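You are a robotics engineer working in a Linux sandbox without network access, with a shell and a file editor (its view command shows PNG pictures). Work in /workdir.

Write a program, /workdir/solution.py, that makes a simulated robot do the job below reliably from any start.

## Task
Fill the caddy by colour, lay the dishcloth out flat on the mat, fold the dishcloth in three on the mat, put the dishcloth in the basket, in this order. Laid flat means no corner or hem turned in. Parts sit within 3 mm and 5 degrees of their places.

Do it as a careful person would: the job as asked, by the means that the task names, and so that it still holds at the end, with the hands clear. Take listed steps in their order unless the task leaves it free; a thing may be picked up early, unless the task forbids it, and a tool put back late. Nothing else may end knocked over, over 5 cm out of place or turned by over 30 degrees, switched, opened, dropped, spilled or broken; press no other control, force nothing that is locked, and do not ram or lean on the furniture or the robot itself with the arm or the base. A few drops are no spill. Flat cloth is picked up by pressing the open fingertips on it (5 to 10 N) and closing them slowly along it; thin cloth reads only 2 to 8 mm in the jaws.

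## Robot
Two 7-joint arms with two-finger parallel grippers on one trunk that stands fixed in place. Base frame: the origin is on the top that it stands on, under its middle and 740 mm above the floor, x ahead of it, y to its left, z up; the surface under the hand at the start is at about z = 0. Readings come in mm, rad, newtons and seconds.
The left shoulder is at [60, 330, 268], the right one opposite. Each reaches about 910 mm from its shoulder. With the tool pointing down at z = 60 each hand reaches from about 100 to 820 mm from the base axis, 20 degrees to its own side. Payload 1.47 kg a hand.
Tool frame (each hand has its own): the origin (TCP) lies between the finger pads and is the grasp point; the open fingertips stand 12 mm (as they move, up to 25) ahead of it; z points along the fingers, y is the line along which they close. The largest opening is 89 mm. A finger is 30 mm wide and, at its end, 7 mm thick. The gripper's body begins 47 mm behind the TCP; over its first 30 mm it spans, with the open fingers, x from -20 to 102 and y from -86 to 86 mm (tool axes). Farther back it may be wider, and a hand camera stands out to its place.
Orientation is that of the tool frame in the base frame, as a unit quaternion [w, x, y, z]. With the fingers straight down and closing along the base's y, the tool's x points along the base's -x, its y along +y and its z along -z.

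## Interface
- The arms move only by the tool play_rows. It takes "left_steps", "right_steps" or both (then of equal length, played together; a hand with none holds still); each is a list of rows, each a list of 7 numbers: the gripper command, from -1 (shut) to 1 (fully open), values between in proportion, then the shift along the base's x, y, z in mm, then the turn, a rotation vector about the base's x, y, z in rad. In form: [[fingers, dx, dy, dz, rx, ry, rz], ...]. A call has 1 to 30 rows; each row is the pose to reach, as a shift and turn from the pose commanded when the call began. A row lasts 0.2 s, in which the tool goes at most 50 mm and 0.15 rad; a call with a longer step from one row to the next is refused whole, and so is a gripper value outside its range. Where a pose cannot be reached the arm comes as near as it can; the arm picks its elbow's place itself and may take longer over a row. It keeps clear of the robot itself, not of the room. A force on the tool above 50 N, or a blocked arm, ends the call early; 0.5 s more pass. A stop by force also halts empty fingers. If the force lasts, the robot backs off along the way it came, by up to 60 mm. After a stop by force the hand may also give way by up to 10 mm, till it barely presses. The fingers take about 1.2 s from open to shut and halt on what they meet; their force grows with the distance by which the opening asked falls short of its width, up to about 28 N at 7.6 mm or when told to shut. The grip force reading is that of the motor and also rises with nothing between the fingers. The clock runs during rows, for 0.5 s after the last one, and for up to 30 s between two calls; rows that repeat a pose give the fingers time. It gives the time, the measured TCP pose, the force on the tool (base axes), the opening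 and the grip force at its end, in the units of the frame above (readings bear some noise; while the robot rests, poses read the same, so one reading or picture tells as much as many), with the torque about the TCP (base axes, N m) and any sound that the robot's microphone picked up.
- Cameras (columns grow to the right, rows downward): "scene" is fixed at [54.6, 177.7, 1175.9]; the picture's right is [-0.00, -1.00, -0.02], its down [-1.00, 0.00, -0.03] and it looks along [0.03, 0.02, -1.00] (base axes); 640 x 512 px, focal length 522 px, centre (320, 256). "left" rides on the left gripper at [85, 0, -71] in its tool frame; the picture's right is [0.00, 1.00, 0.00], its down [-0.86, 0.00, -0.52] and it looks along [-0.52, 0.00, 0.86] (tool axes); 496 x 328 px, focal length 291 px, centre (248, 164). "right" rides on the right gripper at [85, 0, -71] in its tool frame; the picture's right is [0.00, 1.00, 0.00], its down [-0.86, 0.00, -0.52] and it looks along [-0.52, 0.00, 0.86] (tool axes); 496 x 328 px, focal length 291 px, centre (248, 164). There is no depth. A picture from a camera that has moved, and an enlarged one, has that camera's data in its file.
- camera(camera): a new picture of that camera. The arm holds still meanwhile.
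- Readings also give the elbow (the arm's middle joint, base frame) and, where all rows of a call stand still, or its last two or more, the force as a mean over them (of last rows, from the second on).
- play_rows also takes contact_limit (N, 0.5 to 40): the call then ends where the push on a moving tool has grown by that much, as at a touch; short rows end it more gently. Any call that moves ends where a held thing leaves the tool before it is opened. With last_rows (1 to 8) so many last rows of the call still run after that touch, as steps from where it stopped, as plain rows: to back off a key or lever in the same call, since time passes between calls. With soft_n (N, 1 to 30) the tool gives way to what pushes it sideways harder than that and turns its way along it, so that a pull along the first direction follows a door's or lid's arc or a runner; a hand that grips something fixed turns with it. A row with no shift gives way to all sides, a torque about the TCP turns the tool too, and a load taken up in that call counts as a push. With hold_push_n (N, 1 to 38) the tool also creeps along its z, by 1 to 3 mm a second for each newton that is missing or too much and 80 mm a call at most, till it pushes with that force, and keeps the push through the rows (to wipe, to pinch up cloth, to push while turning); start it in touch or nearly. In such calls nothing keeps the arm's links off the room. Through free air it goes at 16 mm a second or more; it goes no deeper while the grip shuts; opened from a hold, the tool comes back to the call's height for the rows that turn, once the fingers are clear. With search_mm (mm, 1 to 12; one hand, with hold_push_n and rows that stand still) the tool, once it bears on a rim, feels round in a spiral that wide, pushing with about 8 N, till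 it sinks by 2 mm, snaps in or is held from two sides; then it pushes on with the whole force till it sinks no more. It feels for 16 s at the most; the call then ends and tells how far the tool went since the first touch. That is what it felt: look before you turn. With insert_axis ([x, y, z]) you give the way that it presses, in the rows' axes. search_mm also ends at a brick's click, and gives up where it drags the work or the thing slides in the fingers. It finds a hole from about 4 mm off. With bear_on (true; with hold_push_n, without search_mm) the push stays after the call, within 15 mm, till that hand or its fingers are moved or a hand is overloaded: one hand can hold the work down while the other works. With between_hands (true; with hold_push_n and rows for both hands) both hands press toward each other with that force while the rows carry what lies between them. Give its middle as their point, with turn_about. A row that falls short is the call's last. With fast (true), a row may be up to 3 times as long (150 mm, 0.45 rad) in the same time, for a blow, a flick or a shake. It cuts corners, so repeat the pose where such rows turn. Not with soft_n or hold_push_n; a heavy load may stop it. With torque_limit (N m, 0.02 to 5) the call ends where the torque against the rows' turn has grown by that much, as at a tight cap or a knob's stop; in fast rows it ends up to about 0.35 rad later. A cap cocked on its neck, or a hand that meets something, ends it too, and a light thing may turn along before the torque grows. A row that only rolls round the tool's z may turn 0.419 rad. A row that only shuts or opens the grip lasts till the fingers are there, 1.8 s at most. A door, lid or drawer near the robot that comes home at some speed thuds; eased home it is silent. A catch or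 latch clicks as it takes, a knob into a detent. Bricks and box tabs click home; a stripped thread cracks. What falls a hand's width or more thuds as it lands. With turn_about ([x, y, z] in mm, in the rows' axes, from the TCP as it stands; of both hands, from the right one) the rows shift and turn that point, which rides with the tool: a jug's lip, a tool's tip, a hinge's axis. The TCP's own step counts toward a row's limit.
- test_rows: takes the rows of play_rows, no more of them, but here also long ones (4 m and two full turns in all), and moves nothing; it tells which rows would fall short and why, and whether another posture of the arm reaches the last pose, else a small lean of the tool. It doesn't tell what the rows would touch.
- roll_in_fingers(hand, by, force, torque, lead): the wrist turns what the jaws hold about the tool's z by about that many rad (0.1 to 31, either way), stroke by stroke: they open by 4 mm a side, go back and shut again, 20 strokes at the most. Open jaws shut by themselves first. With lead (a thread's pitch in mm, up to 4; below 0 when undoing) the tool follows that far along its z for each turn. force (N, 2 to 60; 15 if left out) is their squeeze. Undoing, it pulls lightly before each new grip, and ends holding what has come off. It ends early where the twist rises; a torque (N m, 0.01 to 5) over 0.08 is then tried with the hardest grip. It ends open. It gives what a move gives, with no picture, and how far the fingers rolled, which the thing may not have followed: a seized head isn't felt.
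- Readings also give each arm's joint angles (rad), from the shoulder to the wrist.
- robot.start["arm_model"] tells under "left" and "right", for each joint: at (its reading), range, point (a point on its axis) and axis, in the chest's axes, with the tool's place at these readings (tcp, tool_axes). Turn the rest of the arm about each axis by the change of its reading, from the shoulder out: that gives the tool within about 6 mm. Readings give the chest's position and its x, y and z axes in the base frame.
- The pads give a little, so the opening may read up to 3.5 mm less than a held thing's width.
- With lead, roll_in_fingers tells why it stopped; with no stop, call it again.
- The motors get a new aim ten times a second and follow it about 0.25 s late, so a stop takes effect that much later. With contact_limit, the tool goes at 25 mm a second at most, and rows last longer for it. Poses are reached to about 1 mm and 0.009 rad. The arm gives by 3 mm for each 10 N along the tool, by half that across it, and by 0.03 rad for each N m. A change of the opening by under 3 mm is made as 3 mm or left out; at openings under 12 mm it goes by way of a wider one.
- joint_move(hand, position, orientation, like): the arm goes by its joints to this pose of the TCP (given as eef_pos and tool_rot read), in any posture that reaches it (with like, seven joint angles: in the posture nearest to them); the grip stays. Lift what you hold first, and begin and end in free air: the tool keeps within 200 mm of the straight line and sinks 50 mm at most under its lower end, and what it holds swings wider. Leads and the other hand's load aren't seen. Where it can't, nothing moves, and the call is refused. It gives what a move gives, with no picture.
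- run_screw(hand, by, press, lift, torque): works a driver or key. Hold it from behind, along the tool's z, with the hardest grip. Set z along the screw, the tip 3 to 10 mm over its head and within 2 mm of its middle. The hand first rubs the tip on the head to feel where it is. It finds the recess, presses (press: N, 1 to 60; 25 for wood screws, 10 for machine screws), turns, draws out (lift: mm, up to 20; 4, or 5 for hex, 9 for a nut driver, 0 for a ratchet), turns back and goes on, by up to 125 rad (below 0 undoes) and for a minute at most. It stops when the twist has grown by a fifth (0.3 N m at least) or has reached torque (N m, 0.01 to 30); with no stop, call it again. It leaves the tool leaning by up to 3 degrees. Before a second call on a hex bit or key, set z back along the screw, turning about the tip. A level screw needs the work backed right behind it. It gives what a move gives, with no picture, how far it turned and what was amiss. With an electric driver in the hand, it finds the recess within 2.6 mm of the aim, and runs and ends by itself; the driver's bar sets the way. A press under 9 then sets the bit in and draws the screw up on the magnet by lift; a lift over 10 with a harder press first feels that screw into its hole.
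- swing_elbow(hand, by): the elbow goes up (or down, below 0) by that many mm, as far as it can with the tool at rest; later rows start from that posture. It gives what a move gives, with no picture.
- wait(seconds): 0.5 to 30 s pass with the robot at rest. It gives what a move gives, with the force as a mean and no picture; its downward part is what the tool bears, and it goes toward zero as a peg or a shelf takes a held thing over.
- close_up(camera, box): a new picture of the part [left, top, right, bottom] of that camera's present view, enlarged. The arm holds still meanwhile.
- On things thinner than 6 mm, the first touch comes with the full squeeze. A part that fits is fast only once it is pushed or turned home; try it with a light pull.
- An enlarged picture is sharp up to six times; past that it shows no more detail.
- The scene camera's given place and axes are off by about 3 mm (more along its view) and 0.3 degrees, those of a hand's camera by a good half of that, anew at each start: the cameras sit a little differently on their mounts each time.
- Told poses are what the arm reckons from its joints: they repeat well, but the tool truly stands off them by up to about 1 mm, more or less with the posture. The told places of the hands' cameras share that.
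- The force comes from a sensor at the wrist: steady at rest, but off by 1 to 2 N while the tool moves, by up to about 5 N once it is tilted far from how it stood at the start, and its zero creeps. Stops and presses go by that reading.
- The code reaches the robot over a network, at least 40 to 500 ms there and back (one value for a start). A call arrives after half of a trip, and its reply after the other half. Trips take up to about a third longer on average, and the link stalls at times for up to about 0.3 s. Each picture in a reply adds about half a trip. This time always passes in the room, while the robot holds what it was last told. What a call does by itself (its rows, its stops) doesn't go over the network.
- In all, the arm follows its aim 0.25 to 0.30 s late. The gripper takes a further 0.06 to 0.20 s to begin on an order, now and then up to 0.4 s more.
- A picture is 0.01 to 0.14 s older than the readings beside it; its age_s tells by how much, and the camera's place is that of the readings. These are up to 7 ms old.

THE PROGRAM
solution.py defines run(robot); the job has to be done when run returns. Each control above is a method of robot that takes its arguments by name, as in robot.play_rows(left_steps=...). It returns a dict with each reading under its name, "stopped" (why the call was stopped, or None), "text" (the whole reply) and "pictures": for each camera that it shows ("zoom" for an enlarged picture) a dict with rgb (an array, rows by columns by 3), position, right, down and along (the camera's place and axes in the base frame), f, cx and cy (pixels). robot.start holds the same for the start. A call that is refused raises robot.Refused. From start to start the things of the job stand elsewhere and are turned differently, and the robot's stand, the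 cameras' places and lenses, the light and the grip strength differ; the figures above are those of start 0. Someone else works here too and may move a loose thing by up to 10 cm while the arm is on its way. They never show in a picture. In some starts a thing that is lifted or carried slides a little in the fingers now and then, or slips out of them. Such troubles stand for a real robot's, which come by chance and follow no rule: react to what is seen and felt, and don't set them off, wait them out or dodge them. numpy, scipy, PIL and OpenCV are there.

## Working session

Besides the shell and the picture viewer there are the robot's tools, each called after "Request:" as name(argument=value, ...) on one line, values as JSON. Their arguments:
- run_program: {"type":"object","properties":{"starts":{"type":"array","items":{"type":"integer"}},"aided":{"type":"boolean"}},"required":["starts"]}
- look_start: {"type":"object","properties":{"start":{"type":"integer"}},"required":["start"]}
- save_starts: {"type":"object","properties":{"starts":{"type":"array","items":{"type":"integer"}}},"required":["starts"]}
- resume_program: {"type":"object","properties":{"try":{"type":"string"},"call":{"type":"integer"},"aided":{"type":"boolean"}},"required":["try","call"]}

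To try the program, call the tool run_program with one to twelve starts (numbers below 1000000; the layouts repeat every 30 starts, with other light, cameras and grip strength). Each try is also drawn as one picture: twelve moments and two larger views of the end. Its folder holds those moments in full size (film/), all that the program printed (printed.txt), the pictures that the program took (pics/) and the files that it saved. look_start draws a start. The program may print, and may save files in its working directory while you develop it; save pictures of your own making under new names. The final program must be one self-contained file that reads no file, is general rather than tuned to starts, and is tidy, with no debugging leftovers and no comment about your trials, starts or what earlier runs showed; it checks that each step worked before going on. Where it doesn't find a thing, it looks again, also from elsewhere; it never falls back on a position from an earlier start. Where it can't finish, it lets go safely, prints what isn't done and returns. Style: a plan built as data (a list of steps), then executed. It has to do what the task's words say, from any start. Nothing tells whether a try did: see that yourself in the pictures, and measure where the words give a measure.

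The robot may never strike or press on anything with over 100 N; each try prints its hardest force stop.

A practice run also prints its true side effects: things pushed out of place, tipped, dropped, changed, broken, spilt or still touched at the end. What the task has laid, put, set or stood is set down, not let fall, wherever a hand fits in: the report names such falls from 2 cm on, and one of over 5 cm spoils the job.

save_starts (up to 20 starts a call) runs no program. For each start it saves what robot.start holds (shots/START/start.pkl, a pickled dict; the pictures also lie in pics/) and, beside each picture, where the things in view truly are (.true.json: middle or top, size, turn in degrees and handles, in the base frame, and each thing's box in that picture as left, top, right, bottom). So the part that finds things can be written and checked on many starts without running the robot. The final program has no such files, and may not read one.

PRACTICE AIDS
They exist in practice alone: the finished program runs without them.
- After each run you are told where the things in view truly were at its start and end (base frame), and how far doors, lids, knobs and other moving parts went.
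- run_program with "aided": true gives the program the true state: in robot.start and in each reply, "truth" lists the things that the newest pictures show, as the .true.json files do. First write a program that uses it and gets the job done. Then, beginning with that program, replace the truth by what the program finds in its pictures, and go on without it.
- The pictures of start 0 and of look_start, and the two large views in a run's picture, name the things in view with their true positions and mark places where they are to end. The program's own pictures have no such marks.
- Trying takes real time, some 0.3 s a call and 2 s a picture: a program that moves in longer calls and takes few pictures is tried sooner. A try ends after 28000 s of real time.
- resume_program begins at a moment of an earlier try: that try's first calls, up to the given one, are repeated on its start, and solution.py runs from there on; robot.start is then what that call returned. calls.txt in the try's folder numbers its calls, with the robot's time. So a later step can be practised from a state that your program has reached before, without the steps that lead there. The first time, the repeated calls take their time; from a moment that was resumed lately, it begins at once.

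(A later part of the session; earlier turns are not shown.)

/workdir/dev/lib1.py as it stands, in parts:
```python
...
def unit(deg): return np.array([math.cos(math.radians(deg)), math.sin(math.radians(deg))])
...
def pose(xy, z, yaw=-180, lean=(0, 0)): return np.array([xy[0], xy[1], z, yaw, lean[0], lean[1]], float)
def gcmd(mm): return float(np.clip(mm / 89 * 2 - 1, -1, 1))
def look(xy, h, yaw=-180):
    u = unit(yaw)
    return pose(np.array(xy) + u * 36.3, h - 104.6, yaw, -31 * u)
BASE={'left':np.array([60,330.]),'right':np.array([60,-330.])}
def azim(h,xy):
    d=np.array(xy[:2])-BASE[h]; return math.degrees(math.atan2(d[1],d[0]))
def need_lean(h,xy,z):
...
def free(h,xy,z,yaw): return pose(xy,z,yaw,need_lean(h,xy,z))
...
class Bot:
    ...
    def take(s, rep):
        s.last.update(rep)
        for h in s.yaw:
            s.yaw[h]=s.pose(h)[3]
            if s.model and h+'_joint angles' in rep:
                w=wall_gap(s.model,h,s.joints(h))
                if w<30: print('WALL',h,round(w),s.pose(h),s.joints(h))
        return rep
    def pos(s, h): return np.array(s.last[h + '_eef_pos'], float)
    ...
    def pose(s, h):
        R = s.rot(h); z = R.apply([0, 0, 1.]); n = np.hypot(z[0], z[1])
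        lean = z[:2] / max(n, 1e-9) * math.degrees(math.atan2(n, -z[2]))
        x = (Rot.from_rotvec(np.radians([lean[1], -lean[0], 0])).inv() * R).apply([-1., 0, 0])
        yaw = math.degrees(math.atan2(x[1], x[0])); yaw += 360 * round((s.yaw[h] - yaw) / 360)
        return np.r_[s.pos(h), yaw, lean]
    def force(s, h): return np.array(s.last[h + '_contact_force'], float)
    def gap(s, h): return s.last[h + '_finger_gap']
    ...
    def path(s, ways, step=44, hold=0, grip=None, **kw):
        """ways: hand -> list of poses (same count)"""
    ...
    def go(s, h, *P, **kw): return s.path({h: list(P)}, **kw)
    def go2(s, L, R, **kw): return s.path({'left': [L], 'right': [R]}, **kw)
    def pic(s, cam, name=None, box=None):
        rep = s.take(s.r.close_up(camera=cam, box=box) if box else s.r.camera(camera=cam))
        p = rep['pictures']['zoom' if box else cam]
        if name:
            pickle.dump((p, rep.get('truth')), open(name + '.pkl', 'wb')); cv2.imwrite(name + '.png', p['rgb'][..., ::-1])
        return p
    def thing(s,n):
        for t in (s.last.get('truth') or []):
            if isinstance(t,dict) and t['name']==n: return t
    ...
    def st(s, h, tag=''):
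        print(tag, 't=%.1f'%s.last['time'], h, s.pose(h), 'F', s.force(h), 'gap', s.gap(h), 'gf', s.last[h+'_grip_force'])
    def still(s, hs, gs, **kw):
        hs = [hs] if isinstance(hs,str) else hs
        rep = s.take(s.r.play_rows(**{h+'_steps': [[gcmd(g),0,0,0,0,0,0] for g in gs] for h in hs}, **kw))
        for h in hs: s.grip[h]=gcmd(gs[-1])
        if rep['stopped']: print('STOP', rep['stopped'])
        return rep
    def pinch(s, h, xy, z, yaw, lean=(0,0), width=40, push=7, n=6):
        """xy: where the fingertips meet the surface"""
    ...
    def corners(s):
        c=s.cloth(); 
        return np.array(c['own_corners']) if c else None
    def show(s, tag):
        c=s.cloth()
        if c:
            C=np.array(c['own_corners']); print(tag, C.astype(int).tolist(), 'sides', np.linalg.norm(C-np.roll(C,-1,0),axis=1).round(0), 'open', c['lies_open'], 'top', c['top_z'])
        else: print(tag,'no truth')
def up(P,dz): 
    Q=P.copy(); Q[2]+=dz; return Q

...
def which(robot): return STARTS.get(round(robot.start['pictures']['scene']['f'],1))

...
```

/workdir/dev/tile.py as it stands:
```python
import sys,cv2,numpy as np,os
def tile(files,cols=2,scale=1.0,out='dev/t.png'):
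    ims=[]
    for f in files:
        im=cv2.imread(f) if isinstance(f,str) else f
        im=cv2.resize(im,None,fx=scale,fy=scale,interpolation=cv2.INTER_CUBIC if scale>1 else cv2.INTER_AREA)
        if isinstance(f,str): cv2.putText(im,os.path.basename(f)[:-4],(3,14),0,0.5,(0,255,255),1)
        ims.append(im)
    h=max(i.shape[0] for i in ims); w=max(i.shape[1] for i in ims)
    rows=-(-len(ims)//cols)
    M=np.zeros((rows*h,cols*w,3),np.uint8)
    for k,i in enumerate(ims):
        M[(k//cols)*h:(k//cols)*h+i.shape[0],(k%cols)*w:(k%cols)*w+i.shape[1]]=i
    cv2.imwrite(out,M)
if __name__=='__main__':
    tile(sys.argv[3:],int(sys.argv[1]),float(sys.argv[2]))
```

View /workdir/dev/t.png

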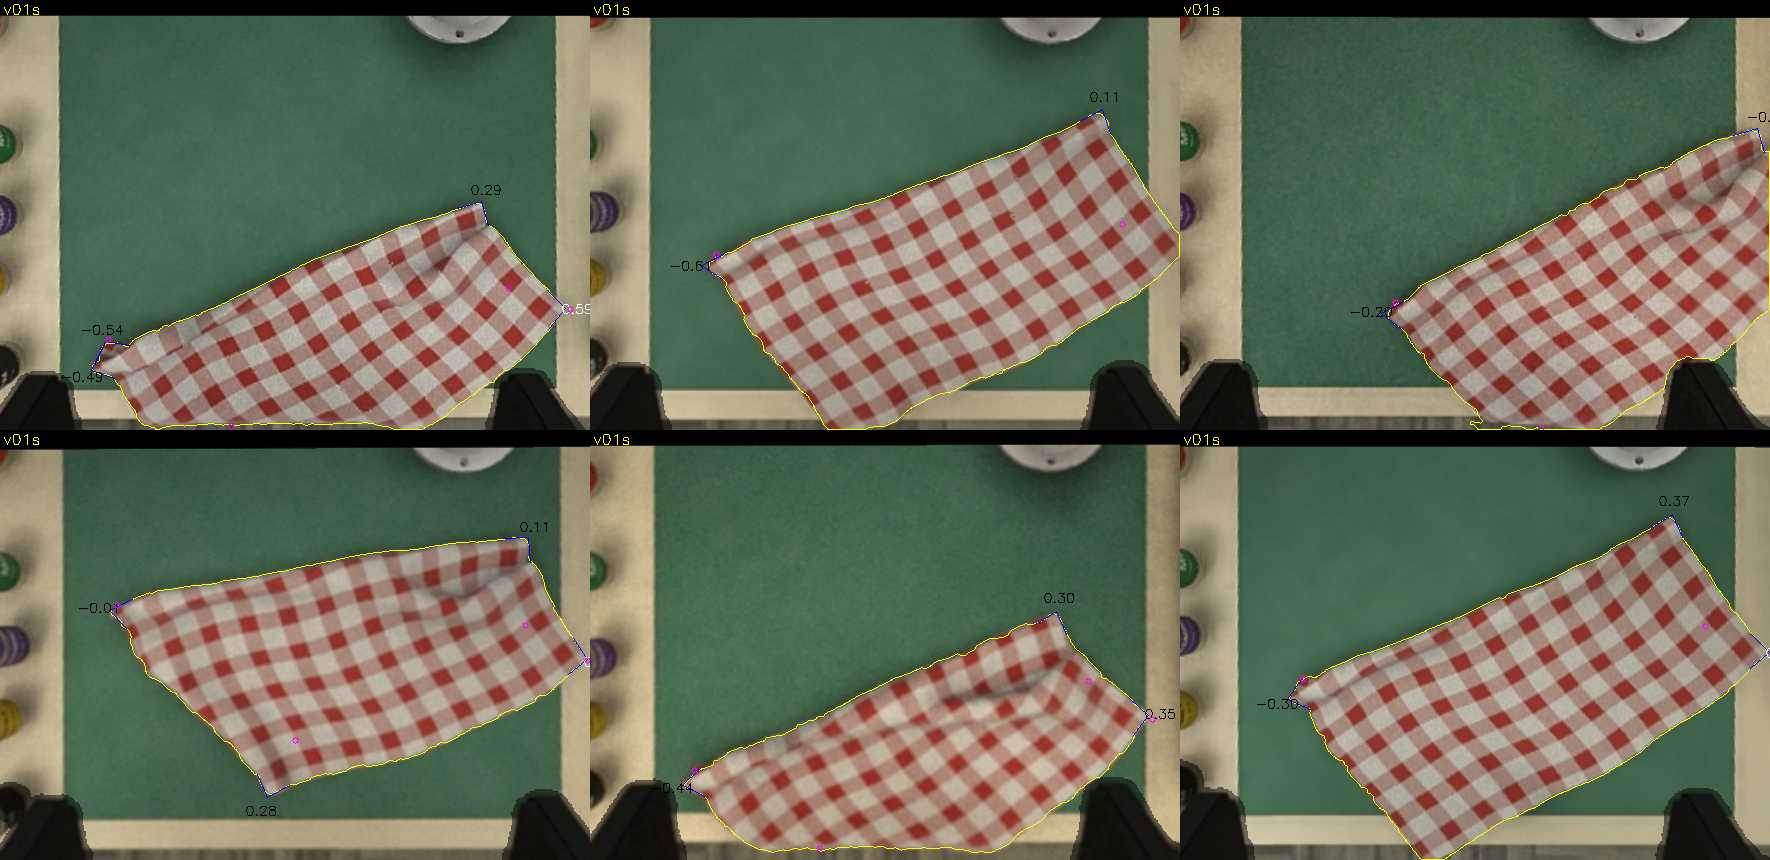

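```bash
cd /workdir; cat > dev/c0.py <<'E'
import json,glob,numpy as np,math
for k in range(30):
    T=None;B=None
    for f in glob.glob(f'shots/{k}/pics/*.true.json'):
        j=json.load(open(f)); 
        L=j if isinstance(j,list) else j.get('things',j)
        for t in L:
            if isinstance(t,dict) and t.get('name')=='dishcloth': T=t
            if isinstance(t,dict) and t.get('name')=='basket': B=t
    if T is None: print(k,'none'); continue
    C=np.array(T['own_corners']); d=C[0,:2]-[60,330]
    print(k,C.astype(int).tolist(),'r0 %.0f az %.0f'%(np.linalg.norm(d),math.degrees(math.atan2(d[1],d[0]))), B and B['yaw'])
E
python3 dev/c0.py; ls runs/003_start0 | head -30
```

```text
0 [[164, 529, 9], [412, 515, 13], [444, 644, 9], [193, 675, 9]] r0 225 az 62 80.0
1 [[148, 512, 9], [396, 528, 13], [411, 660, 9], [159, 660, 9]] r0 202 az 64 87.0
2 [[139, 510, 9], [384, 547, 13], [388, 680, 9], [137, 658, 9]] r0 197 az 66 92.0
3 [[174, 520, 9], [419, 561, 13], [421, 694, 9], [170, 668, 9]] r0 222 az 59 93.0
4 [[160, 481, 9], [406, 513, 13], [412, 646, 9], [161, 629, 9]] r0 181 az 56 91.0
5 [[100, 503, 9], [345, 540, 13], [349, 674, 9], [98, 652, 9]] r0 178 az 77 92.0
6 [[153, 495, 9], [382, 591, 13], [353, 721, 9], [115, 638, 9]] r0 189 az 61 106.0
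7 [[173, 508, 9], [421, 510, 13], [444, 641, 9], [192, 655, 9]] r0 211 az 58 84.0
8 [[133, 528, 9], [380, 516, 13], [410, 646, 9], [160, 674, 9]] r0 211 az 70 81.0
9 [[123, 512, 9], [364, 570, 13], [357, 703, 9], [109, 660, 9]] r0 193 az 71 97.0
10 [[89, 478, 9], [324, 556, 13], [305, 689, 9], [61, 624, 9]] r0 151 az 79 102.0
11 [[153, 500, 9], [398, 539, 13], [401, 672, 9], [150, 648, 9]] r0 194 az 61 92.0
12 [[88, 502, 9], [326, 573, 13], [311, 706, 9], [65, 649, 9]] r0 174 az 81 100.0
13 [[159, 499, 9], [407, 504, 13], [428, 636, 9], [176, 646, 9]] r0 196 az 60 84.0
14 [[64, 510, 9], [312, 506, 13], [338, 637, 9], [87, 657, 9]] r0 180 az 89 82.0
15 [[88, 483, 9], [331, 534, 13], [327, 667, 9], [77, 631, 9]] r0 156 az 80 95.0
16 [[132, 500, 9], [368, 575, 13], [351, 708, 9], [106, 647, 9]] r0 185 az 67 101.0
17 [[181, 525, 9], [428, 546, 13], [441, 679, 9], [189, 673, 9]] r0 229 az 58 88.0
18 [[144, 505, 9], [391, 526, 13], [404, 659, 9], [152, 653, 9]] r0 194 az 64 88.0
19 [[92, 472, 9], [336, 520, 13], [333, 654, 9], [83, 620, 9]] r0 146 az 77 94.0
20 [[157, 485, 9], [391, 566, 13], [371, 698, 9], [128, 630, 9]] r0 183 az 58 102.0
21 [[126, 523, 9], [374, 529, 13], [395, 661, 9], [143, 671, 9]] r0 204 az 71 85.0
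22 [[55, 526, 9], [303, 535, 13], [322, 667, 9], [70, 674, 9]] r0 196 az 91 85.0
23 [[192, 509, 9], [438, 543, 13], [443, 677, 9], [192, 658, 9]] r0 222 az 54 91.0
24 [[68, 555, 9], [312, 511, 13], [359, 636, 9], [114, 696, 9]] r0 225 az 88 73.0
25 [[159, 531, 9], [406, 514, 13], [439, 644, 9], [189, 677, 9]] r0 224 az 64 79.0
26 [[190, 504, 9], [424, 585, 13], [404, 717, 9], [161, 650, 9]] r0 217 az 53 102.0
27 [[112, 506, 9], [361, 505, 13], [385, 636, 9], [133, 653, 9]] r0 184 az 74 83.0
28 [[157, 517, 9], [399, 571, 13], [394, 704, 9], [145, 665, 9]] r0 211 az 63 96.0
29 [[150, 472, 9], [392, 529, 13], [385, 662, 9], [136, 620, 9]] r0 168 az 58 96.0
a_left.pkl
a_left.png
a_leftz.pkl
a_leftz.png
a_leftz2.pkl
a_leftz2.png
a_right.pkl
a_right.png
a_rightz.pkl
a_rightz.png
a_rightz2.pkl
a_rightz2.png
a_scene.pkl
a_scene.png
calls.txt
film
film.png
pics
printed.txt
solution.py
```

```bash
cd /workdir; python3 dev/tile.py 2 1.6 runs/003_start0/a_left.png runs/003_start0/a_leftz.png runs/003_start0/a_right.png runs/003_start0/a_rightz.png
```

```text
(no output)
```

View /workdir/dev/t.png

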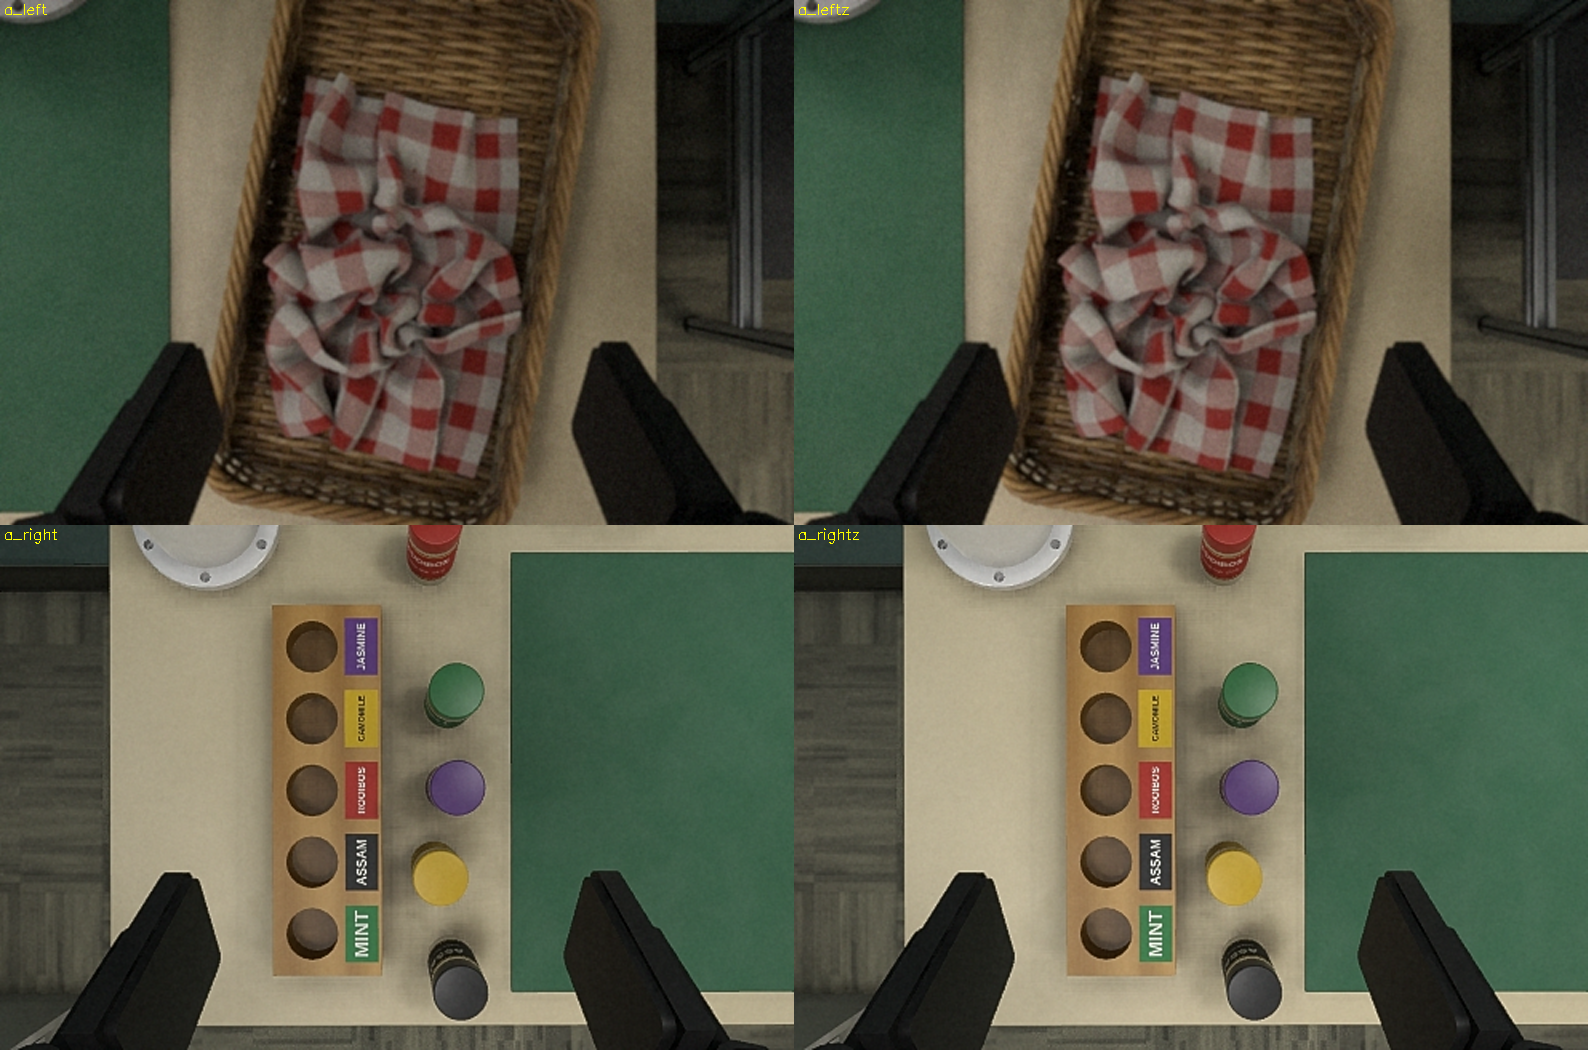

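```bash
cd /workdir; cat > dev/e8.py <<'E'
HANDS=('left','right')
def ang(v): return math.degrees(math.atan2(v[1],v[0]))
def fit_yaw(h,yaw,xy):
    az=azim(h,xy); return (yaw-az)%360-360+az
def low_lean(h,xy,z,rmin=140):
    d=np.array(xy[:2])-BASE[h]; r=np.linalg.norm(d)
    for lam in range(0,50,1):
        a=math.radians(lam); rw=r+247*math.sin(a)-76*math.cos(a)
        if rw>=rmin: break
    return -d/r*lam
def run(robot):
    b = Bot(robot); v=which(robot)
    C=b.corners(); yb=b.thing('basket')['yaw']-90
    u=unit(yb); w=unit(yb+90)
    b.go2(pose(C[1][:2],200,yb),pose((380,-160),300,0))
    p=C[1][:2]-14*u+16*w
    if not b.pinch('left',p,8,yb,n=4): return
    T=np.array([max(C[0][0]+190,310),290.])
    a=ang(T-C[0][:2])
    b.go('left',pose(p,110,yb),pose(T+[10,30],90,a),pose(T,32,a),step=35)
    b.still('left',[30]); b.go('left',up(b.pose('left'),120))
    b.go('left',look((300,430),400,-20),grip=89); b.pic('left','a'); b.show('a'); C=b.corners()
    # left hand to corner 0
    along=v%2
    p0=C[0][:2]+(14*u+16*w if not along else 22*u+12*w)
    y0=yb-90 if along else yb
    ln=low_lean('left',p0,34)
    b.go('left',pose(p0,150,y0,ln),grip=40); b.pic('left','b')
    if not b.pinch('left',p0,8,y0,ln,n=4): return
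    b.st('left'); b.pic('left','c'); C=b.corners() if b.corners() is not None else C
    inw=unit(a+180-25)
    p1=C[1][:2]+inw*24; y1=fit_yaw('right',ang(inw)+90,p1)
    b.go('right',pose((380,100),200,y1/2),free('right',p1,105,y1),grip=40); b.pic('right','d')
    if not b.pinch('right',p1,3,y1,need_lean('right',p1,30),n=6): return
    b.pic('right','e')
    yl=y0-90; yr=y1+(-90-a)
    b.path({'left':[pose(p0+[30,10],150,y0,ln),pose((330,470),330,y0-40),pose((420,320),330,yl-yb)],
            'right':[free('right',p1,150,y1),pose((400,170),330,(y1+yr)/2),pose((420,-20),330,yr)]})
    R=b.pose('right'); R[1]-=80; b.go('right',R,step=5,contact_limit=2.0)
    span=b.pos('left')[1]-b.pos('right')[1]; print('span',span,b.force('left'),b.force('right'),round(yl),round(yr)); b.pic('scene','f'); b.show('hang')
    span-=6; ya=-45; yl-=yb
    W=[(540,320),(540,150),(470,60),(330,40),(215,36)]
    b.path({'left':[pose((x,ya+span),z,yl,need_lean('left',(x,ya+span),z)) for x,z in W],'right':[pose((x,ya),z,yr) for x,z in W]},step=30)
    b.st('left'); b.pic('left','g'); b.pic('right','h')
    b.still(HANDS,[12,30])
    b.go2(*[free(h,b.pos(h)[:2]+[30,0],130,b.yaw[h]) for h in HANDS])
    b.go2(pose((380,540),200,b.yaw['left']),pose((318,150),410,0,(-21,0)),grip=89)
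    b.pic('right','s'); b.show('end')
E
cat dev/lib1.py dev/vis.py dev/e8.py > solution.py
```

```text
(no output)
```

Request:
run_program(starts=[0,1,10,19], aided=true)

```text
start 0: the program ran to its end; ended at 33 s after 20 calls; force stops 1, the hardest at 50 N; side effects: none; picture: runs/011_start0/film.png
truly, at the start (base frame, mm): mint tin middle [223.0, -126.0, 36.0], turned 129.0 degrees; assam tin middle [440.0, -123.0, 36.0], turned 40.0 degrees; rooibos tin middle [100.0, -140.0, 36.0], turned 160.0 degrees; camomile tin middle [358.0, -137.0, 36.0], turned 84.0 degrees; jasmine tin middle [293.0, -125.0, 36.0], turned 100.0 degrees; dishcloth middle [304.0, 585.0, 23.0], its own corners [[164.0, 529.0, 9.0], [412.0, 515.0, 13.0], [444.0, 644.0, 9.0], [193.0, 675.0, 9.0]], 32% lying open; mat top [280.0, 180.0, 3.0], turned 90.0 degrees; cloth basket top [278.0, 593.0, 8.0], turned 80.0 degrees; basket middle [278.0, 593.0, 21.0], turned 80.0 degrees; tea caddy middle [295.0, -225.0, 14.0], turned 90.0 degrees
truly, at the end (base frame, mm): mint tin middle [223.0, -126.0, 36.0], turned 129.0 degrees; assam tin middle [440.0, -123.0, 36.0], turned 40.0 degrees; rooibos tin middle [100.0, -140.0, 36.0], turned 160.0 degrees; camomile tin middle [358.0, -137.0, 36.0], turned 84.0 degrees; jasmine tin middle [293.0, -125.0, 36.0], turned 100.0 degrees; dishcloth middle [310.0, 491.0, 26.0], its own corners [[165.0, 538.0, 9.0], [325.0, 283.0, 9.0], [467.0, 480.0, 39.0], [241.0, 682.0, 9.0]], 47% lying open; mat top [280.0, 180.0, 3.0], turned 90.0 degrees; cloth basket top [282.0, 598.0, 8.0], turned 78.0 degrees; basket middle [282.0, 598.0, 21.0], turned 78.0 degrees; tea caddy middle [295.0, -225.0, 14.0], turned 90.0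 degrees
pinch left [401. 533.] yaw -10 w 40 z 35.4 gaps 2.8 2.8 2.8 t 15.1
a [[164, 530, 9], [331, 283, 10], [467, 480, 39], [233, 675, 9]] sides [298. 241. 306. 161.] open 0.47 top 67.0
STOP stopped in row 2 (left hand): the force on the tool passed its limit at 50 N (the readings are from after the stop); the commanded pose is now the measured one
pinch left [181. 543.] yaw -10 w 40 z 54.0 gaps 0.0 0.0 0.0 t 32.7

start 1: the program ran to its end; ended at 72 s after 40 calls; force stops 0; side effects: none; picture: runs/011_start1/film.png
truly, at the start (base frame, mm): mint tin middle [225.0, -135.0, 36.0], turned 129.0 degrees; assam tin middle [433.0, -124.0, 36.0], turned 53.0 degrees; rooibos tin middle [91.0, -122.0, 36.0], turned 154.0 degrees; camomile tin middle [355.0, -127.0, 36.0], turned 84.0 degrees; jasmine tin middle [290.0, -114.0, 36.0], turned 96.0 degrees; dishcloth middle [280.0, 585.0, 23.0], its own corners [[148.0, 512.0, 9.0], [396.0, 528.0, 13.0], [411.0, 660.0, 9.0], [159.0, 660.0, 9.0]], 32% lying open; mat top [280.0, 180.0, 3.0], turned 90.0 degrees; cloth basket top [254.0, 589.0, 8.0], turned 87.0 degrees; basket middle [254.0, 589.0, 21.0], turned 87.0 degrees; tea caddy middle [295.0, -225.0, 14.0], turned 90.0 degrees
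truly, at the end (base frame, mm): mint tin middle [225.0, -135.0, 36.0], turned 129.0 degrees; assam tin middle [433.0, -124.0, 36.0], turned 53.0 degrees; rooibos tin middle [91.0, -122.0, 36.0], turned 154.0 degrees; camomile tin middle [355.0, -127.0, 36.0], turned 84.0 degrees; jasmine tin middle [290.0, -114.0, 36.0], turned 96.0 degrees; dishcloth middle [307.0, 127.0, 6.0], its own corners [[249.0, 289.0, 12.0], [202.0, -67.0, 4.0], [451.0, -70.0, 4.0], [422.0, 347.0, 4.0]], 83% lying open; mat top [280.0, 180.0, 3.0], turned 90.0 degrees; basket middle [254.0, 589.0, 21.0], turned 87.0 degrees
pinch left [383. 545.] yaw -3 w 40 z 35.8 gaps 2.4 2.4 2.4 t 12.2
a [[148, 512, 9], [316, 279, 10], [441, 478, 47], [210, 668, 9]] sides [287. 238. 302. 168.] open 0.46 top 67.0
WALL left -19 [189.3 510.4 166.  -84.3  -3.6   0.8] [-0.7 -0.9 -0.2  2.9 -0.2  1.2  0.9]
STOP stopped in row 11 (left hand): the arm was blocked (forearm on something outside); the commanded pose is now the measured one
WALL left -8 [170.8 523.4  98.5 -93.2  -0.2   0.2] [-0.8 -0.8 -0.4  3.  -0.3  0.9  0.7]
WALL left 16 [169.6 522.3  64.3 -92.9   0.3  -0. ] [-0.8 -0.6 -0.4  3.1 -0.4  0.7  0.7]
pinch left [171. 523.] yaw -93 w 40 z 37.0 gaps 8.4 7.2 4.8 t 33.1
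 t=33.1 left [169.6 522.3  64.3 -92.9   0.3  -0. ] F [ 0.2 -0.1 -0.2] gap 4.8 gf 19.0
WALL left 16 [169.6 522.5  64.5 -92.8   0.3  -0. ] [-0.8 -0.6 -0.4  3.1 -0.4  0.7  0.7]
WALL left 16 [169.6 522.4  64.5 -92.8   0.3  -0. ] [-0.8 -0.6 -0.4  3.1 -0.4  0.7  0.7]
WALL left 16 [169.6 522.4  64.5 -92.8   0.3  -0. ] [-0.8 -0.6 -0.4  3.1 -0.4  0.7  0.7]
WALL left 16 [169.6 522.4  64.5 -92.8   0.3  -0. ] [-0.8 -0.6 -0.4  3.1 -0.4  0.7  0.7]
WALL left 16 [169.6 522.4  64.5 -92.8   0.3  -0. ] [-0.8 -0.6 -0.4  3.1 -0.4  0.7  0.7]
WALL left 16 [169.6 522.4  64.5 -92.8   0.3  -0. ] [-0.8 -0.6 -0.4  3.1 -0.4  0.7  0.7]
SHORT right [ 311.   304.9   36.6 -164.3    0.2    0.8] [ 309.7  301.7   30.9 -164.4    0.3    0.5] [ 1.2  1.   0.   1.2 -0.   1.   0.9]
WALL left 16 [169.6 522.4  64.5 -92.8   0.3  -0. ] [-0.8 -0.6 -0.4  3.1 -0.4  0.7  0.7]
pinch right [310. 302.] yaw -164 w 40 z 30.6 gaps 6.8 4.0 4.0 t 48.5
span 350.7 [ 0.  -1.8 -0.2] [ 0.5  1.5 -0.2] -183 -205
hang [[413, 320, 283], [410, -29, 303], [454, -54, 99], [438, 358, 123]] sides [350. 210. 413. 166.] open 0.16 top 330.0
 t=60.4 left [ 215.4  300.    37.8 -179.9  -21.4    4. ] F [ 2.  -1.9  2.6] gap 4.8 gf 18.9
end [[249, 289, 12], [202, -67, 4], [451, -70, 4], [422, 347, 4]] sides [359. 249. 418. 183.] open 0.83 top 28.0

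start 10: the program ran to its end; ended at 77 s after 40 calls; force stops 0; side effects: none; picture: runs/011_start10/film.png
truly, at the start (base frame, mm): mint tin middle [222.0, -125.0, 36.0], turned 125.0 degrees; assam tin middle [443.0, -120.0, 36.0], turned 44.0 degrees; rooibos tin middle [120.0, -130.0, 36.0], turned 172.0 degrees; camomile tin middle [377.0, -120.0, 36.0], turned 80.0 degrees; jasmine tin middle [302.0, -130.0, 36.0], turned 90.0 degrees; dishcloth middle [197.0, 582.0, 23.0], its own corners [[89.0, 478.0, 9.0], [324.0, 556.0, 13.0], [305.0, 689.0, 9.0], [61.0, 624.0, 9.0]], 32% lying open; cloth basket top [171.0, 579.0, 8.0], turned 102.0 degrees; basket middle [171.0, 579.0, 21.0], turned 102.0 degrees; tea caddy middle [295.0, -225.0, 14.0], turned 90.0 degrees
truly, at the end (base frame, mm): mint tin middle [222.0, -125.0, 36.0], turned 125.0 degrees; assam tin middle [443.0, -120.0, 36.0], turned 44.0 degrees; rooibos tin middle [120.0, -130.0, 36.0], turned 172.0 degrees; camomile tin middle [377.0, -120.0, 36.0], turned 80.0 degrees; jasmine tin middle [302.0, -130.0, 36.0], turned 90.0 degrees; dishcloth middle [300.0, 131.0, 6.0], its own corners [[259.0, 327.0, 4.0], [201.0, -64.0, 4.0], [441.0, -63.0, 4.0], [407.0, 352.0, 4.0]], 78% lying open; mat top [280.0, 180.0, 3.0], turned 90.0 degrees; cloth basket top [172.0, 574.0, 8.0], turned 102.0 degrees; basket middle [172.0, 574.0, 21.0], turned 102.0 degrees
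pinch left [307. 569.] yaw 12 w 40 z 35.2 gaps 2.4 2.4 2.4 t 11.8
WALL left 22 [309.5 290.6 151.8 -40.5   0.1   0.2] [-0.3 -0.8  0.4  2.9  0.3  1.   2.3]
a [[88, 475, 9], [300, 278, 5], [378, 503, 21], [111, 642, 9]] sides [289. 239. 301. 169.] open 0.47 top 64.0
WALL left 3 [ 98.3 492.4 148.9  11.9  -2.8 -10.9] [-1.  -1.  -0.3  2.9 -0.2  1.3  2.2]
WALL left 25 [101.8 511.1  99.7  11.8  -2.5 -10.8] [-1.  -0.7 -0.4  3.  -0.3  1.1  2.2]
pinch left [ 98. 494.] yaw 12 w 40 z 36.8 gaps 3.2 2.4 2.4 t 32.6
 t=32.6 left [ 99.5 497.5  65.4  12.1  -2.5 -10.4] F [ 0.7 -0.1  0.1] gap 2.4 gf 14.6
SHORT right [ 288.4  303.3   36.  -155.2   -0.3    1.2] [ 288.9  299.9   30.2 -155.5   -0.1    0.3] [ 1.2  0.9  0.1  1.2 -0.1  1.   0.8]
pinch right [289. 300.] yaw -155 w 40 z 30.0 gaps 8.0 3.6 3.2 t 52.8
span 372.90000000000003 [ 0.2 -1.6 -0.4] [-0.3  1.6 -0.3] -78 -205
hang [[431, 319, 255], [410, -62, 302], [457, -80, 124], [442, 334, 118]] sides [384. 185. 414. 138.] open 0.18 top 328.0
 t=66.1 left [213.8 322.3  36.5 -89.8 -23.9   1. ] F [ 1.  -1.3  0.9] gap 2.4 gf 14.5
end [[259, 327, 4], [201, -64, 4], [441, -63, 4], [407, 352, 4]] sides [395. 240. 416. 150.] open 0.78 top 24.0

start 19: the program ran to its end; ended at 61 s after 40 calls; force stops 0; side effects: none; picture: runs/011_start19/film.png
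truly, at the start (base frame, mm): mint tin middle [222.0, -125.0, 36.0], turned 125.0 degrees; assam tin middle [438.0, -137.0, 36.0], turned 52.0 degrees; rooibos tin middle [124.0, -126.0, 36.0], turned 127.0 degrees; camomile tin middle [366.0, -114.0, 36.0], turned 73.0 degrees; jasmine tin middle [301.0, -135.0, 36.0], turned 87.0 degrees; dishcloth middle [213.0, 562.0, 23.0], its own corners [[92.0, 472.0, 9.0], [336.0, 520.0, 13.0], [333.0, 654.0, 9.0], [83.0, 620.0, 9.0]], 33% lying open; mat top [280.0, 180.0, 3.0], turned 90.0 degrees; cloth basket top [186.0, 562.0, 8.0], turned 94.0 degrees; basket middle [186.0, 562.0, 21.0], turned 94.0 degrees; tea caddy middle [295.0, -225.0, 14.0], turned 90.0 degrees
truly, at the end (base frame, mm): mint tin middle [222.0, -125.0, 36.0], turned 125.0 degrees; assam tin middle [438.0, -137.0, 36.0], turned 52.0 degrees; rooibos tin middle [124.0, -126.0, 36.0], turned 127.0 degrees; camomile tin middle [366.0, -114.0, 36.0], turned 73.0 degrees; jasmine tin middle [301.0, -135.0, 36.0], turned 87.0 degrees; dishcloth middle [231.0, 395.0, 21.0], its own corners [[100.0, 501.0, 9.0], [279.0, 191.0, 4.0], [433.0, 350.0, 4.0], [161.0, 613.0, 9.0]], 62% lying open; mat top [280.0, 180.0, 3.0], turned 90.0 degrees; basket middle [186.0, 562.0, 21.0], turned 94.0 degrees
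d): the arm was blocked (forearm on something outside); the commanded pose is now the measured one
WALL left 26 [113.8 488.9  39.2 -85.7  -3.9 -11.7] [-0.9 -0.6 -0.5  3.1 -0.4  0.8  0.7]
WALL left 26 [114.3 490.4  37.3 -85.9  -3.3 -11. ] [-0.9 -0.6 -0.6  3.1 -0.4  0.8  0.7]
WALL left 27 [114.2 490.4  37.3 -85.8  -3.6 -11.4] [-0.9 -0.6 -0.6  3.1 -0.4  0.8  0.7]
WALL left 22 [113.6 488.4  41.5 -85.8  -3.6 -11.5] [-0.9 -0.6 -0.5  3.1 -0.4  0.8  0.7]
WALL left 3 [113.8 488.9  66.  -85.8  -3.7 -11.3] [-0.9 -0.7 -0.5  3.1 -0.4  1.   0.7]
pinch left [112. 485.] yaw -86 w 40 z 37.3 gaps 3.2 1.9 1.9 t 31.9
 t=31.9 left [113.8 488.9  66.  -85.8  -3.7 -11.3] F [0.  0.  0.5] gap 1.9 gf 6.5
WALL left 4 [113.6 488.9  65.9 -85.8  -3.6 -11.5] [-0.9 -0.7 -0.5  3.1 -0.4  1.   0.7]
WALL left 4 [113.7 488.8  65.9 -85.8  -3.6 -11.5] [-0.9 -0.7 -0.5  3.1 -0.4  1.   0.7]
WALL left 4 [113.6 488.8  65.9 -85.8  -3.6 -11.5] [-0.9 -0.7 -0.5  3.1 -0.4  1.   0.7]
WALL left 4 [113.6 488.8  65.9 -85.8  -3.6 -11.5] [-0.9 -0.7 -0.5  3.1 -0.4  1.   0.7]
WALL left 4 [113.7 488.8  65.9 -85.8  -3.6 -11.5] [-0.9 -0.7 -0.5  3.1 -0.4  1.   0.7]
WALL left 4 [113.7 488.8  65.9 -85.8  -3.6 -11.5] [-0.9 -0.7 -0.5  3.1 -0.4  1.   0.7]
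SHORT right [ 291.2  310.2   36.  -154.5   -0.2    1.3] [ 291.7  307.6   30.5 -154.5   -0.2    0.8] [ 1.1  1.   0.2  1.2 -0.2  1.   0.9]
WALL left 4 [113.6 488.9  65.9 -85.8  -3.6 -11.5] [-0.9 -0.7 -0.5  3.1 -0.4  1.   0.7]
pinch right [293. 306.] yaw -155 w 40 z 30.0 gaps 10.2 10.2 9.9 t 45.8
WALL left -15 [130.9 494.  123.9 -85.6  -4.  -11. ] [-0.8 -0.8 -0.4  3.  -0.3  1.2  0.7]
STOP stopped in row 4 (left hand): the arm was blocked (forearm on something outside); the commanded pose is now the measured one
WALL left -17 [130.4 493.9 123.7 -85.6  -4.5 -10.9] [-0.8 -0.8 -0.4  3.  -0.3  1.2  0.7]
span 268.29999999999995 [ 0.2 -0.8  0.5] [ 0.4  1.2 -0.1] -176 -205
hang [[101, 479, 50], [285, 220, 100], [425, 381, 4], [156, 626, 9]] sides [322. 234. 364. 162.] open 0.55 top 126.0
WALL left -6 [132.4 491.3 124.9 -85.9  -4.4 -11.1] [-0.9 -0.8 -0.3  3.  -0.2  1.2  0.7]
STOP stopped in row 2 (left hand): the arm was blocked (forearm on something outside); the commanded pose is now the measured one
 t=53.3 left [132.4 491.3 124.9 -85.9  -4.4 -11.1] F [ 0.  -0.2  0.7] gap 1.9 gf 6.4
WALL left -6 [132.5 491.3 124.9 -85.9  -4.4 -11.1] [-0.9 -0.8 -0.3  3.  -0.2  1.2  0.7]
end [[100, 501, 9], [279, 191, 4], [433, 350, 4], [161, 613, 9]] sides [358. 221. 378. 128.] open 0.62 top 72.0
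```

```bash
cd /workdir; python3 dev/tile.py 4 1 runs/011_start10/{a,b,c,d,e,g,h,s}.png runs/011_start1/{a,b,c,d,e,g,h,s}.png
```

```text
(no output)
```

View /workdir/dev/t.png

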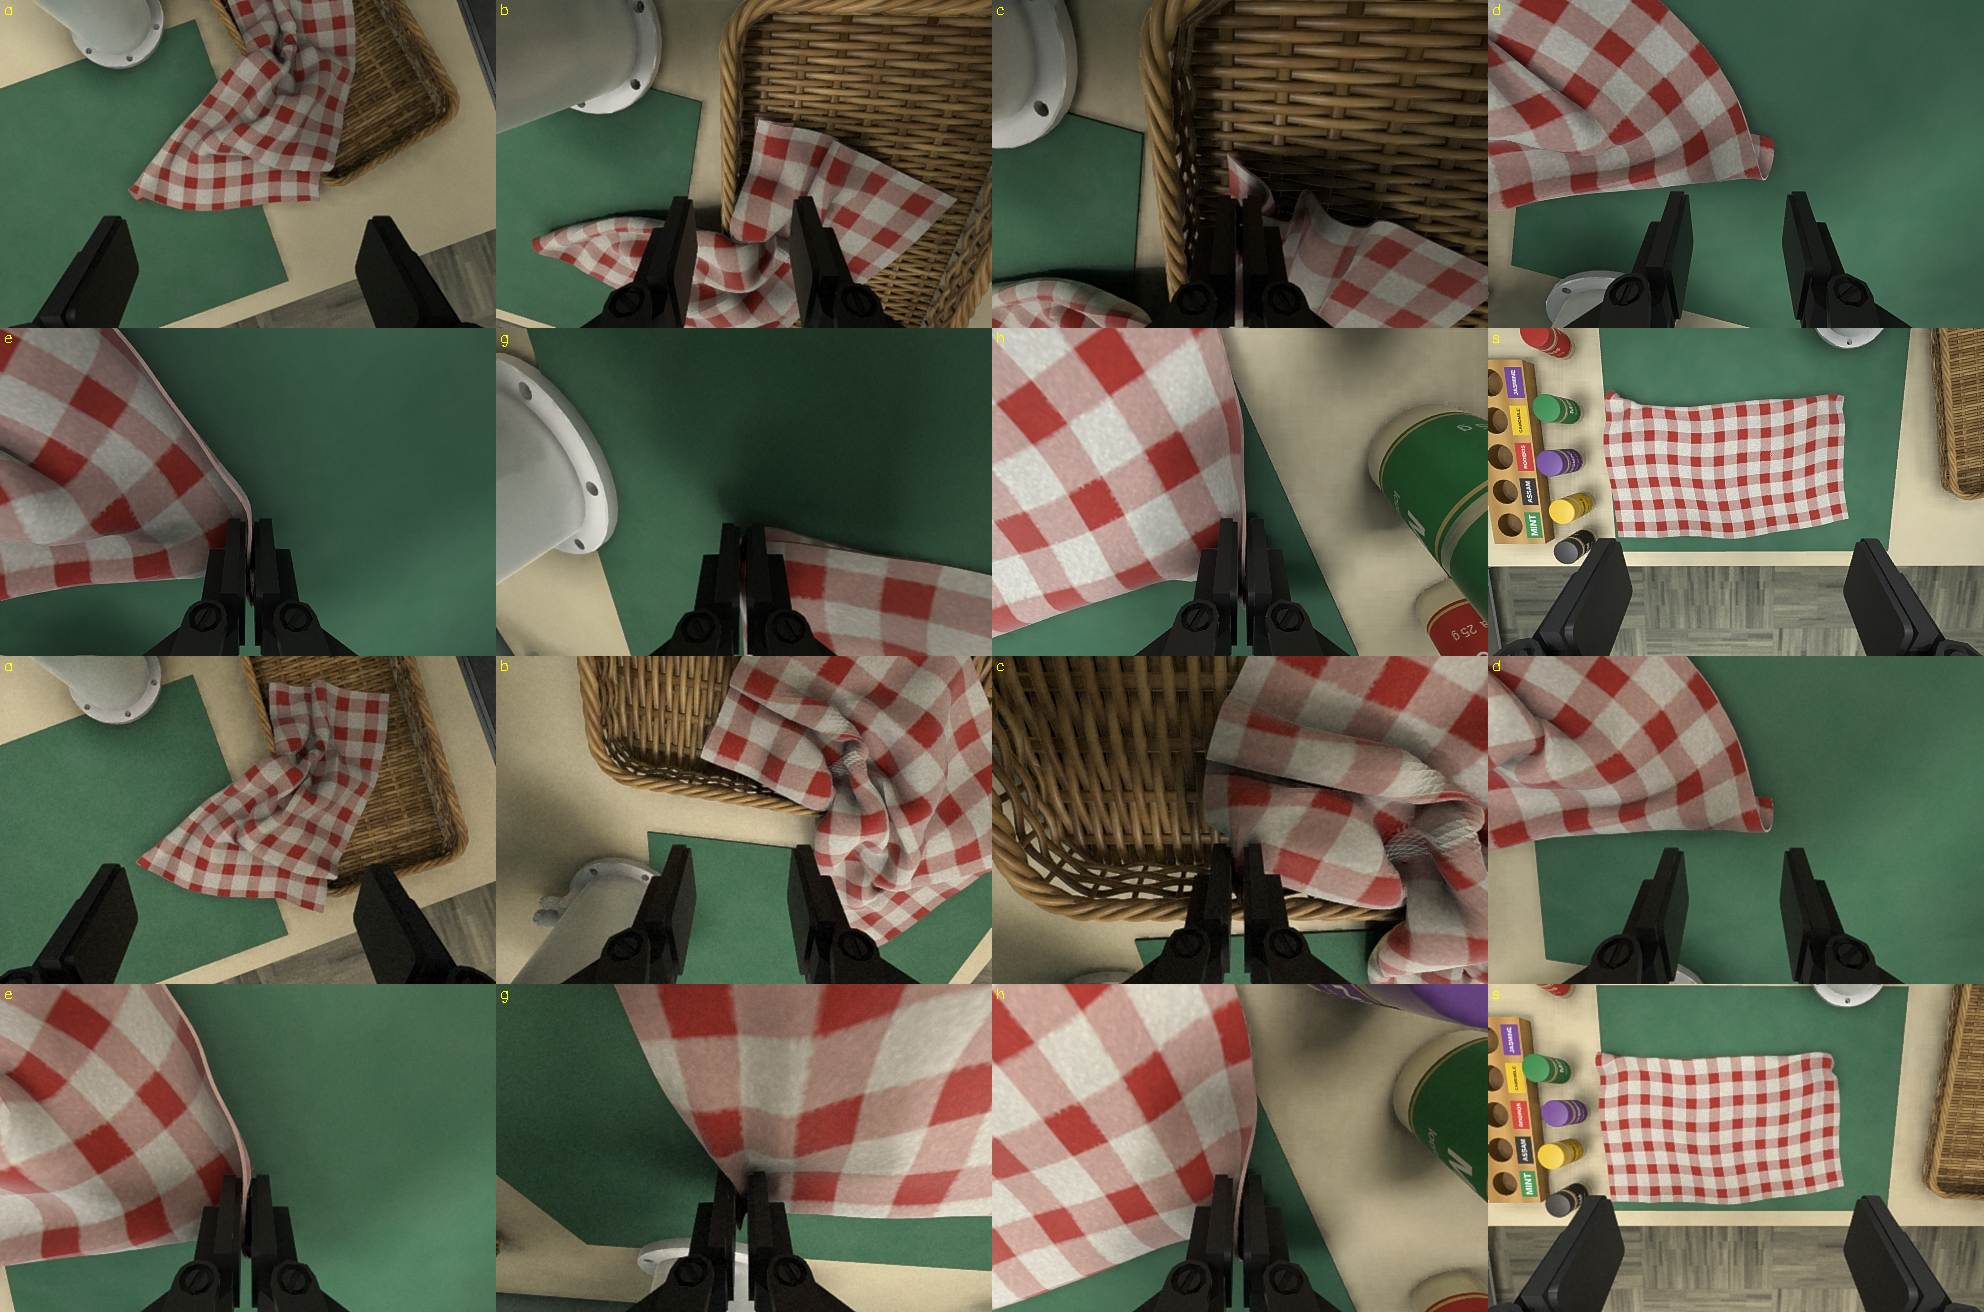

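```bash
cd /workdir; cat > dev/e9.py <<'E'
import random
HANDS=('left','right')
def ang(v): return math.degrees(math.atan2(v[1],v[0]))
def fit_yaw(h,yaw,xy):
    az=azim(h,xy); return (yaw-az)%360-360+az
def near_yaw(yaw,to): return to+(yaw-to+90)%180-90
def pinch2(b,S,push=7,n=5):
    """S: hand -> (xy,yaw,width)"""
    P=lambda z:{h:[pose(S[h][0],z,S[h][1])] for h in S}
    for h in S: b.grip[h]=gcmd(S[h][2])
    b.path(P(100)); b.path(P(32))
    def still(fr):
        rep=b.take(b.r.play_rows(**{h+'_steps':[[gcmd(S[h][2]*f),0,0,0,0,0,0] for f in fr] for h in S},hold_push_n=push))
        if rep['stopped']: print('STOP',rep['stopped'])
    still([1]*3); still(np.linspace(1,0,n+1)[1:])
    for h in S: b.grip[h]=-1.0
    g0=[b.gap(h) for h in S]; z=[b.pos(h)[2] for h in S]
    b.path({h:[up(b.pose(h),6)] for h in S},hold=2)
    b.path({h:[up(b.pose(h),25)] for h in S})
    print('  z',z,'gaps',g0,[b.gap(h) for h in S])
    return [h for h in S if b.gap(h)<0.6]
def survey(b,name):
    b.go2(pose((380,520),200,b.yaw['left']),pose((318,150),410,0,(-21,0)),grip=89)
    b.pic('right',name); b.show(name); return b.corners()
def run(robot):
    b = Bot(robot); v=which(robot); random.seed(v)
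    C=b.corners(); yb=b.thing('basket')['yaw']-90
    u=unit(yb); w=unit(yb+90)
    b.go2(pose(C[1][:2],200,yb),pose((380,-160),300,0))
    p=C[1][:2]-14*u+16*w
    if not b.pinch('left',p,8,yb,n=4): return
    T=np.array([275,165.])
    b.go('left',pose(p,110,yb),pose(T+[15,60],80,-50),pose(T,32,-50),step=35)
    b.still('left',[30]); b.go('left',up(b.pose('left'),120))
    b.go('left',look((300,370),400,-20),grip=89); b.pic('left','a'); b.show('a'); C=b.corners()
    a2=ang(C[1][:2]-C[2][:2])-45; a1=ang(C[2][:2]-C[1][:2])+45
    S={'left':(C[2][:2]+unit(a2)*18,near_yaw(a2+90,-110),40),'right':(C[1][:2]+unit(a1)*18,near_yaw(a1+90,0),40)}
    if pinch2(b,S): return
    yl=S['left'][1]+(135-a2%360); yr=S['right'][1]+45-a1; d=np.linalg.norm(C[1][:2]-C[2][:2])-15; d=max(d,222)
    b.path({'left':[pose((440,250),200,yl),pose((440,130),200,yl),pose((440,-10),60,yl),pose((440,-35),34,yl)],
            'right':[pose((440-d,170),200,yr,(-10,0)),pose((440-d,110),200,yr,(-10,0)),pose((440-d,-10),60,yr),pose((440-d,-35),34,yr)]},step=30)
    b.still(HANDS,[12,30]); b.path({h:[up(b.pose(h),100)] for h in HANDS})
    for it in range(3):
        C=survey(b,f's{it}')
        far=sorted(range(4),key=lambda i:-C[i][0])[:2]; far.sort(key=lambda i:-C[i][1])
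        if abs(far[0]-far[1])==2: return
        e=C[far[0]][:2]-C[far[1]][:2]; e/=np.linalg.norm(e); nn=np.array([-e[1],e[0]])
        S={}; tag={}
        for h,i,al in (('left',far[0],-e),('right',far[1],e)):
            kind=random.choice(['hem','hem','diag','side']); L=random.choice([16,22,28])+(8 if kind=='diag' else 0); wd=L+10
            inw={'hem':nn,'side':al,'diag':(nn+al)/2**.5}[kind]
            q=C[i][:2]+inw*(L-wd/2)+{'hem':al*12,'side':nn*12,'diag':0}[kind]
            S[h]=(q,near_yaw(ang(inw)+90,-135 if h=='left' else -100),wd); tag[h]=f'{kind}{L}'
        print(tag)
        b.path({h:[pose(S[h][0],200,S[h][1])] for h in S})
        bad=pinch2(b,S)
        if bad:
            print('FAIL',bad); b.path({h:[up(b.pose(h),-20)] for h in S}); b.still(HANDS,[30]); b.path({h:[up(b.pose(h),100)] for h in HANDS}); continue
        for h in HANDS: b.pic(h,f'g{it}{h[0]}_{tag[h]}')
        span=np.linalg.norm(S['left'][0]-S['right'][0]); ya=-38; rot=90-ang(e)
        W=[(470,300),(540,300),(540,150),(470,60),(330,45),(205,34)]
        b.path({'left':[pose((x,ya+span),z,S['left'][1]+rot,need_lean('left',(x,ya+span),z)) for x,z in W],'right':[pose((x,ya),z,S['right'][1]+rot) for x,z in W]},step=30)
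        b.still(HANDS,[12,30])
        b.go2(*[free(h,b.pos(h)[:2],110,b.yaw[h]) for h in HANDS])
        for h in HANDS: b.pic(h,f'r{it}{h[0]}_{tag[h]}')
    survey(b,'s3')
E
cat dev/lib1.py dev/vis.py dev/e9.py > solution.py
```

```text
(no output)
```

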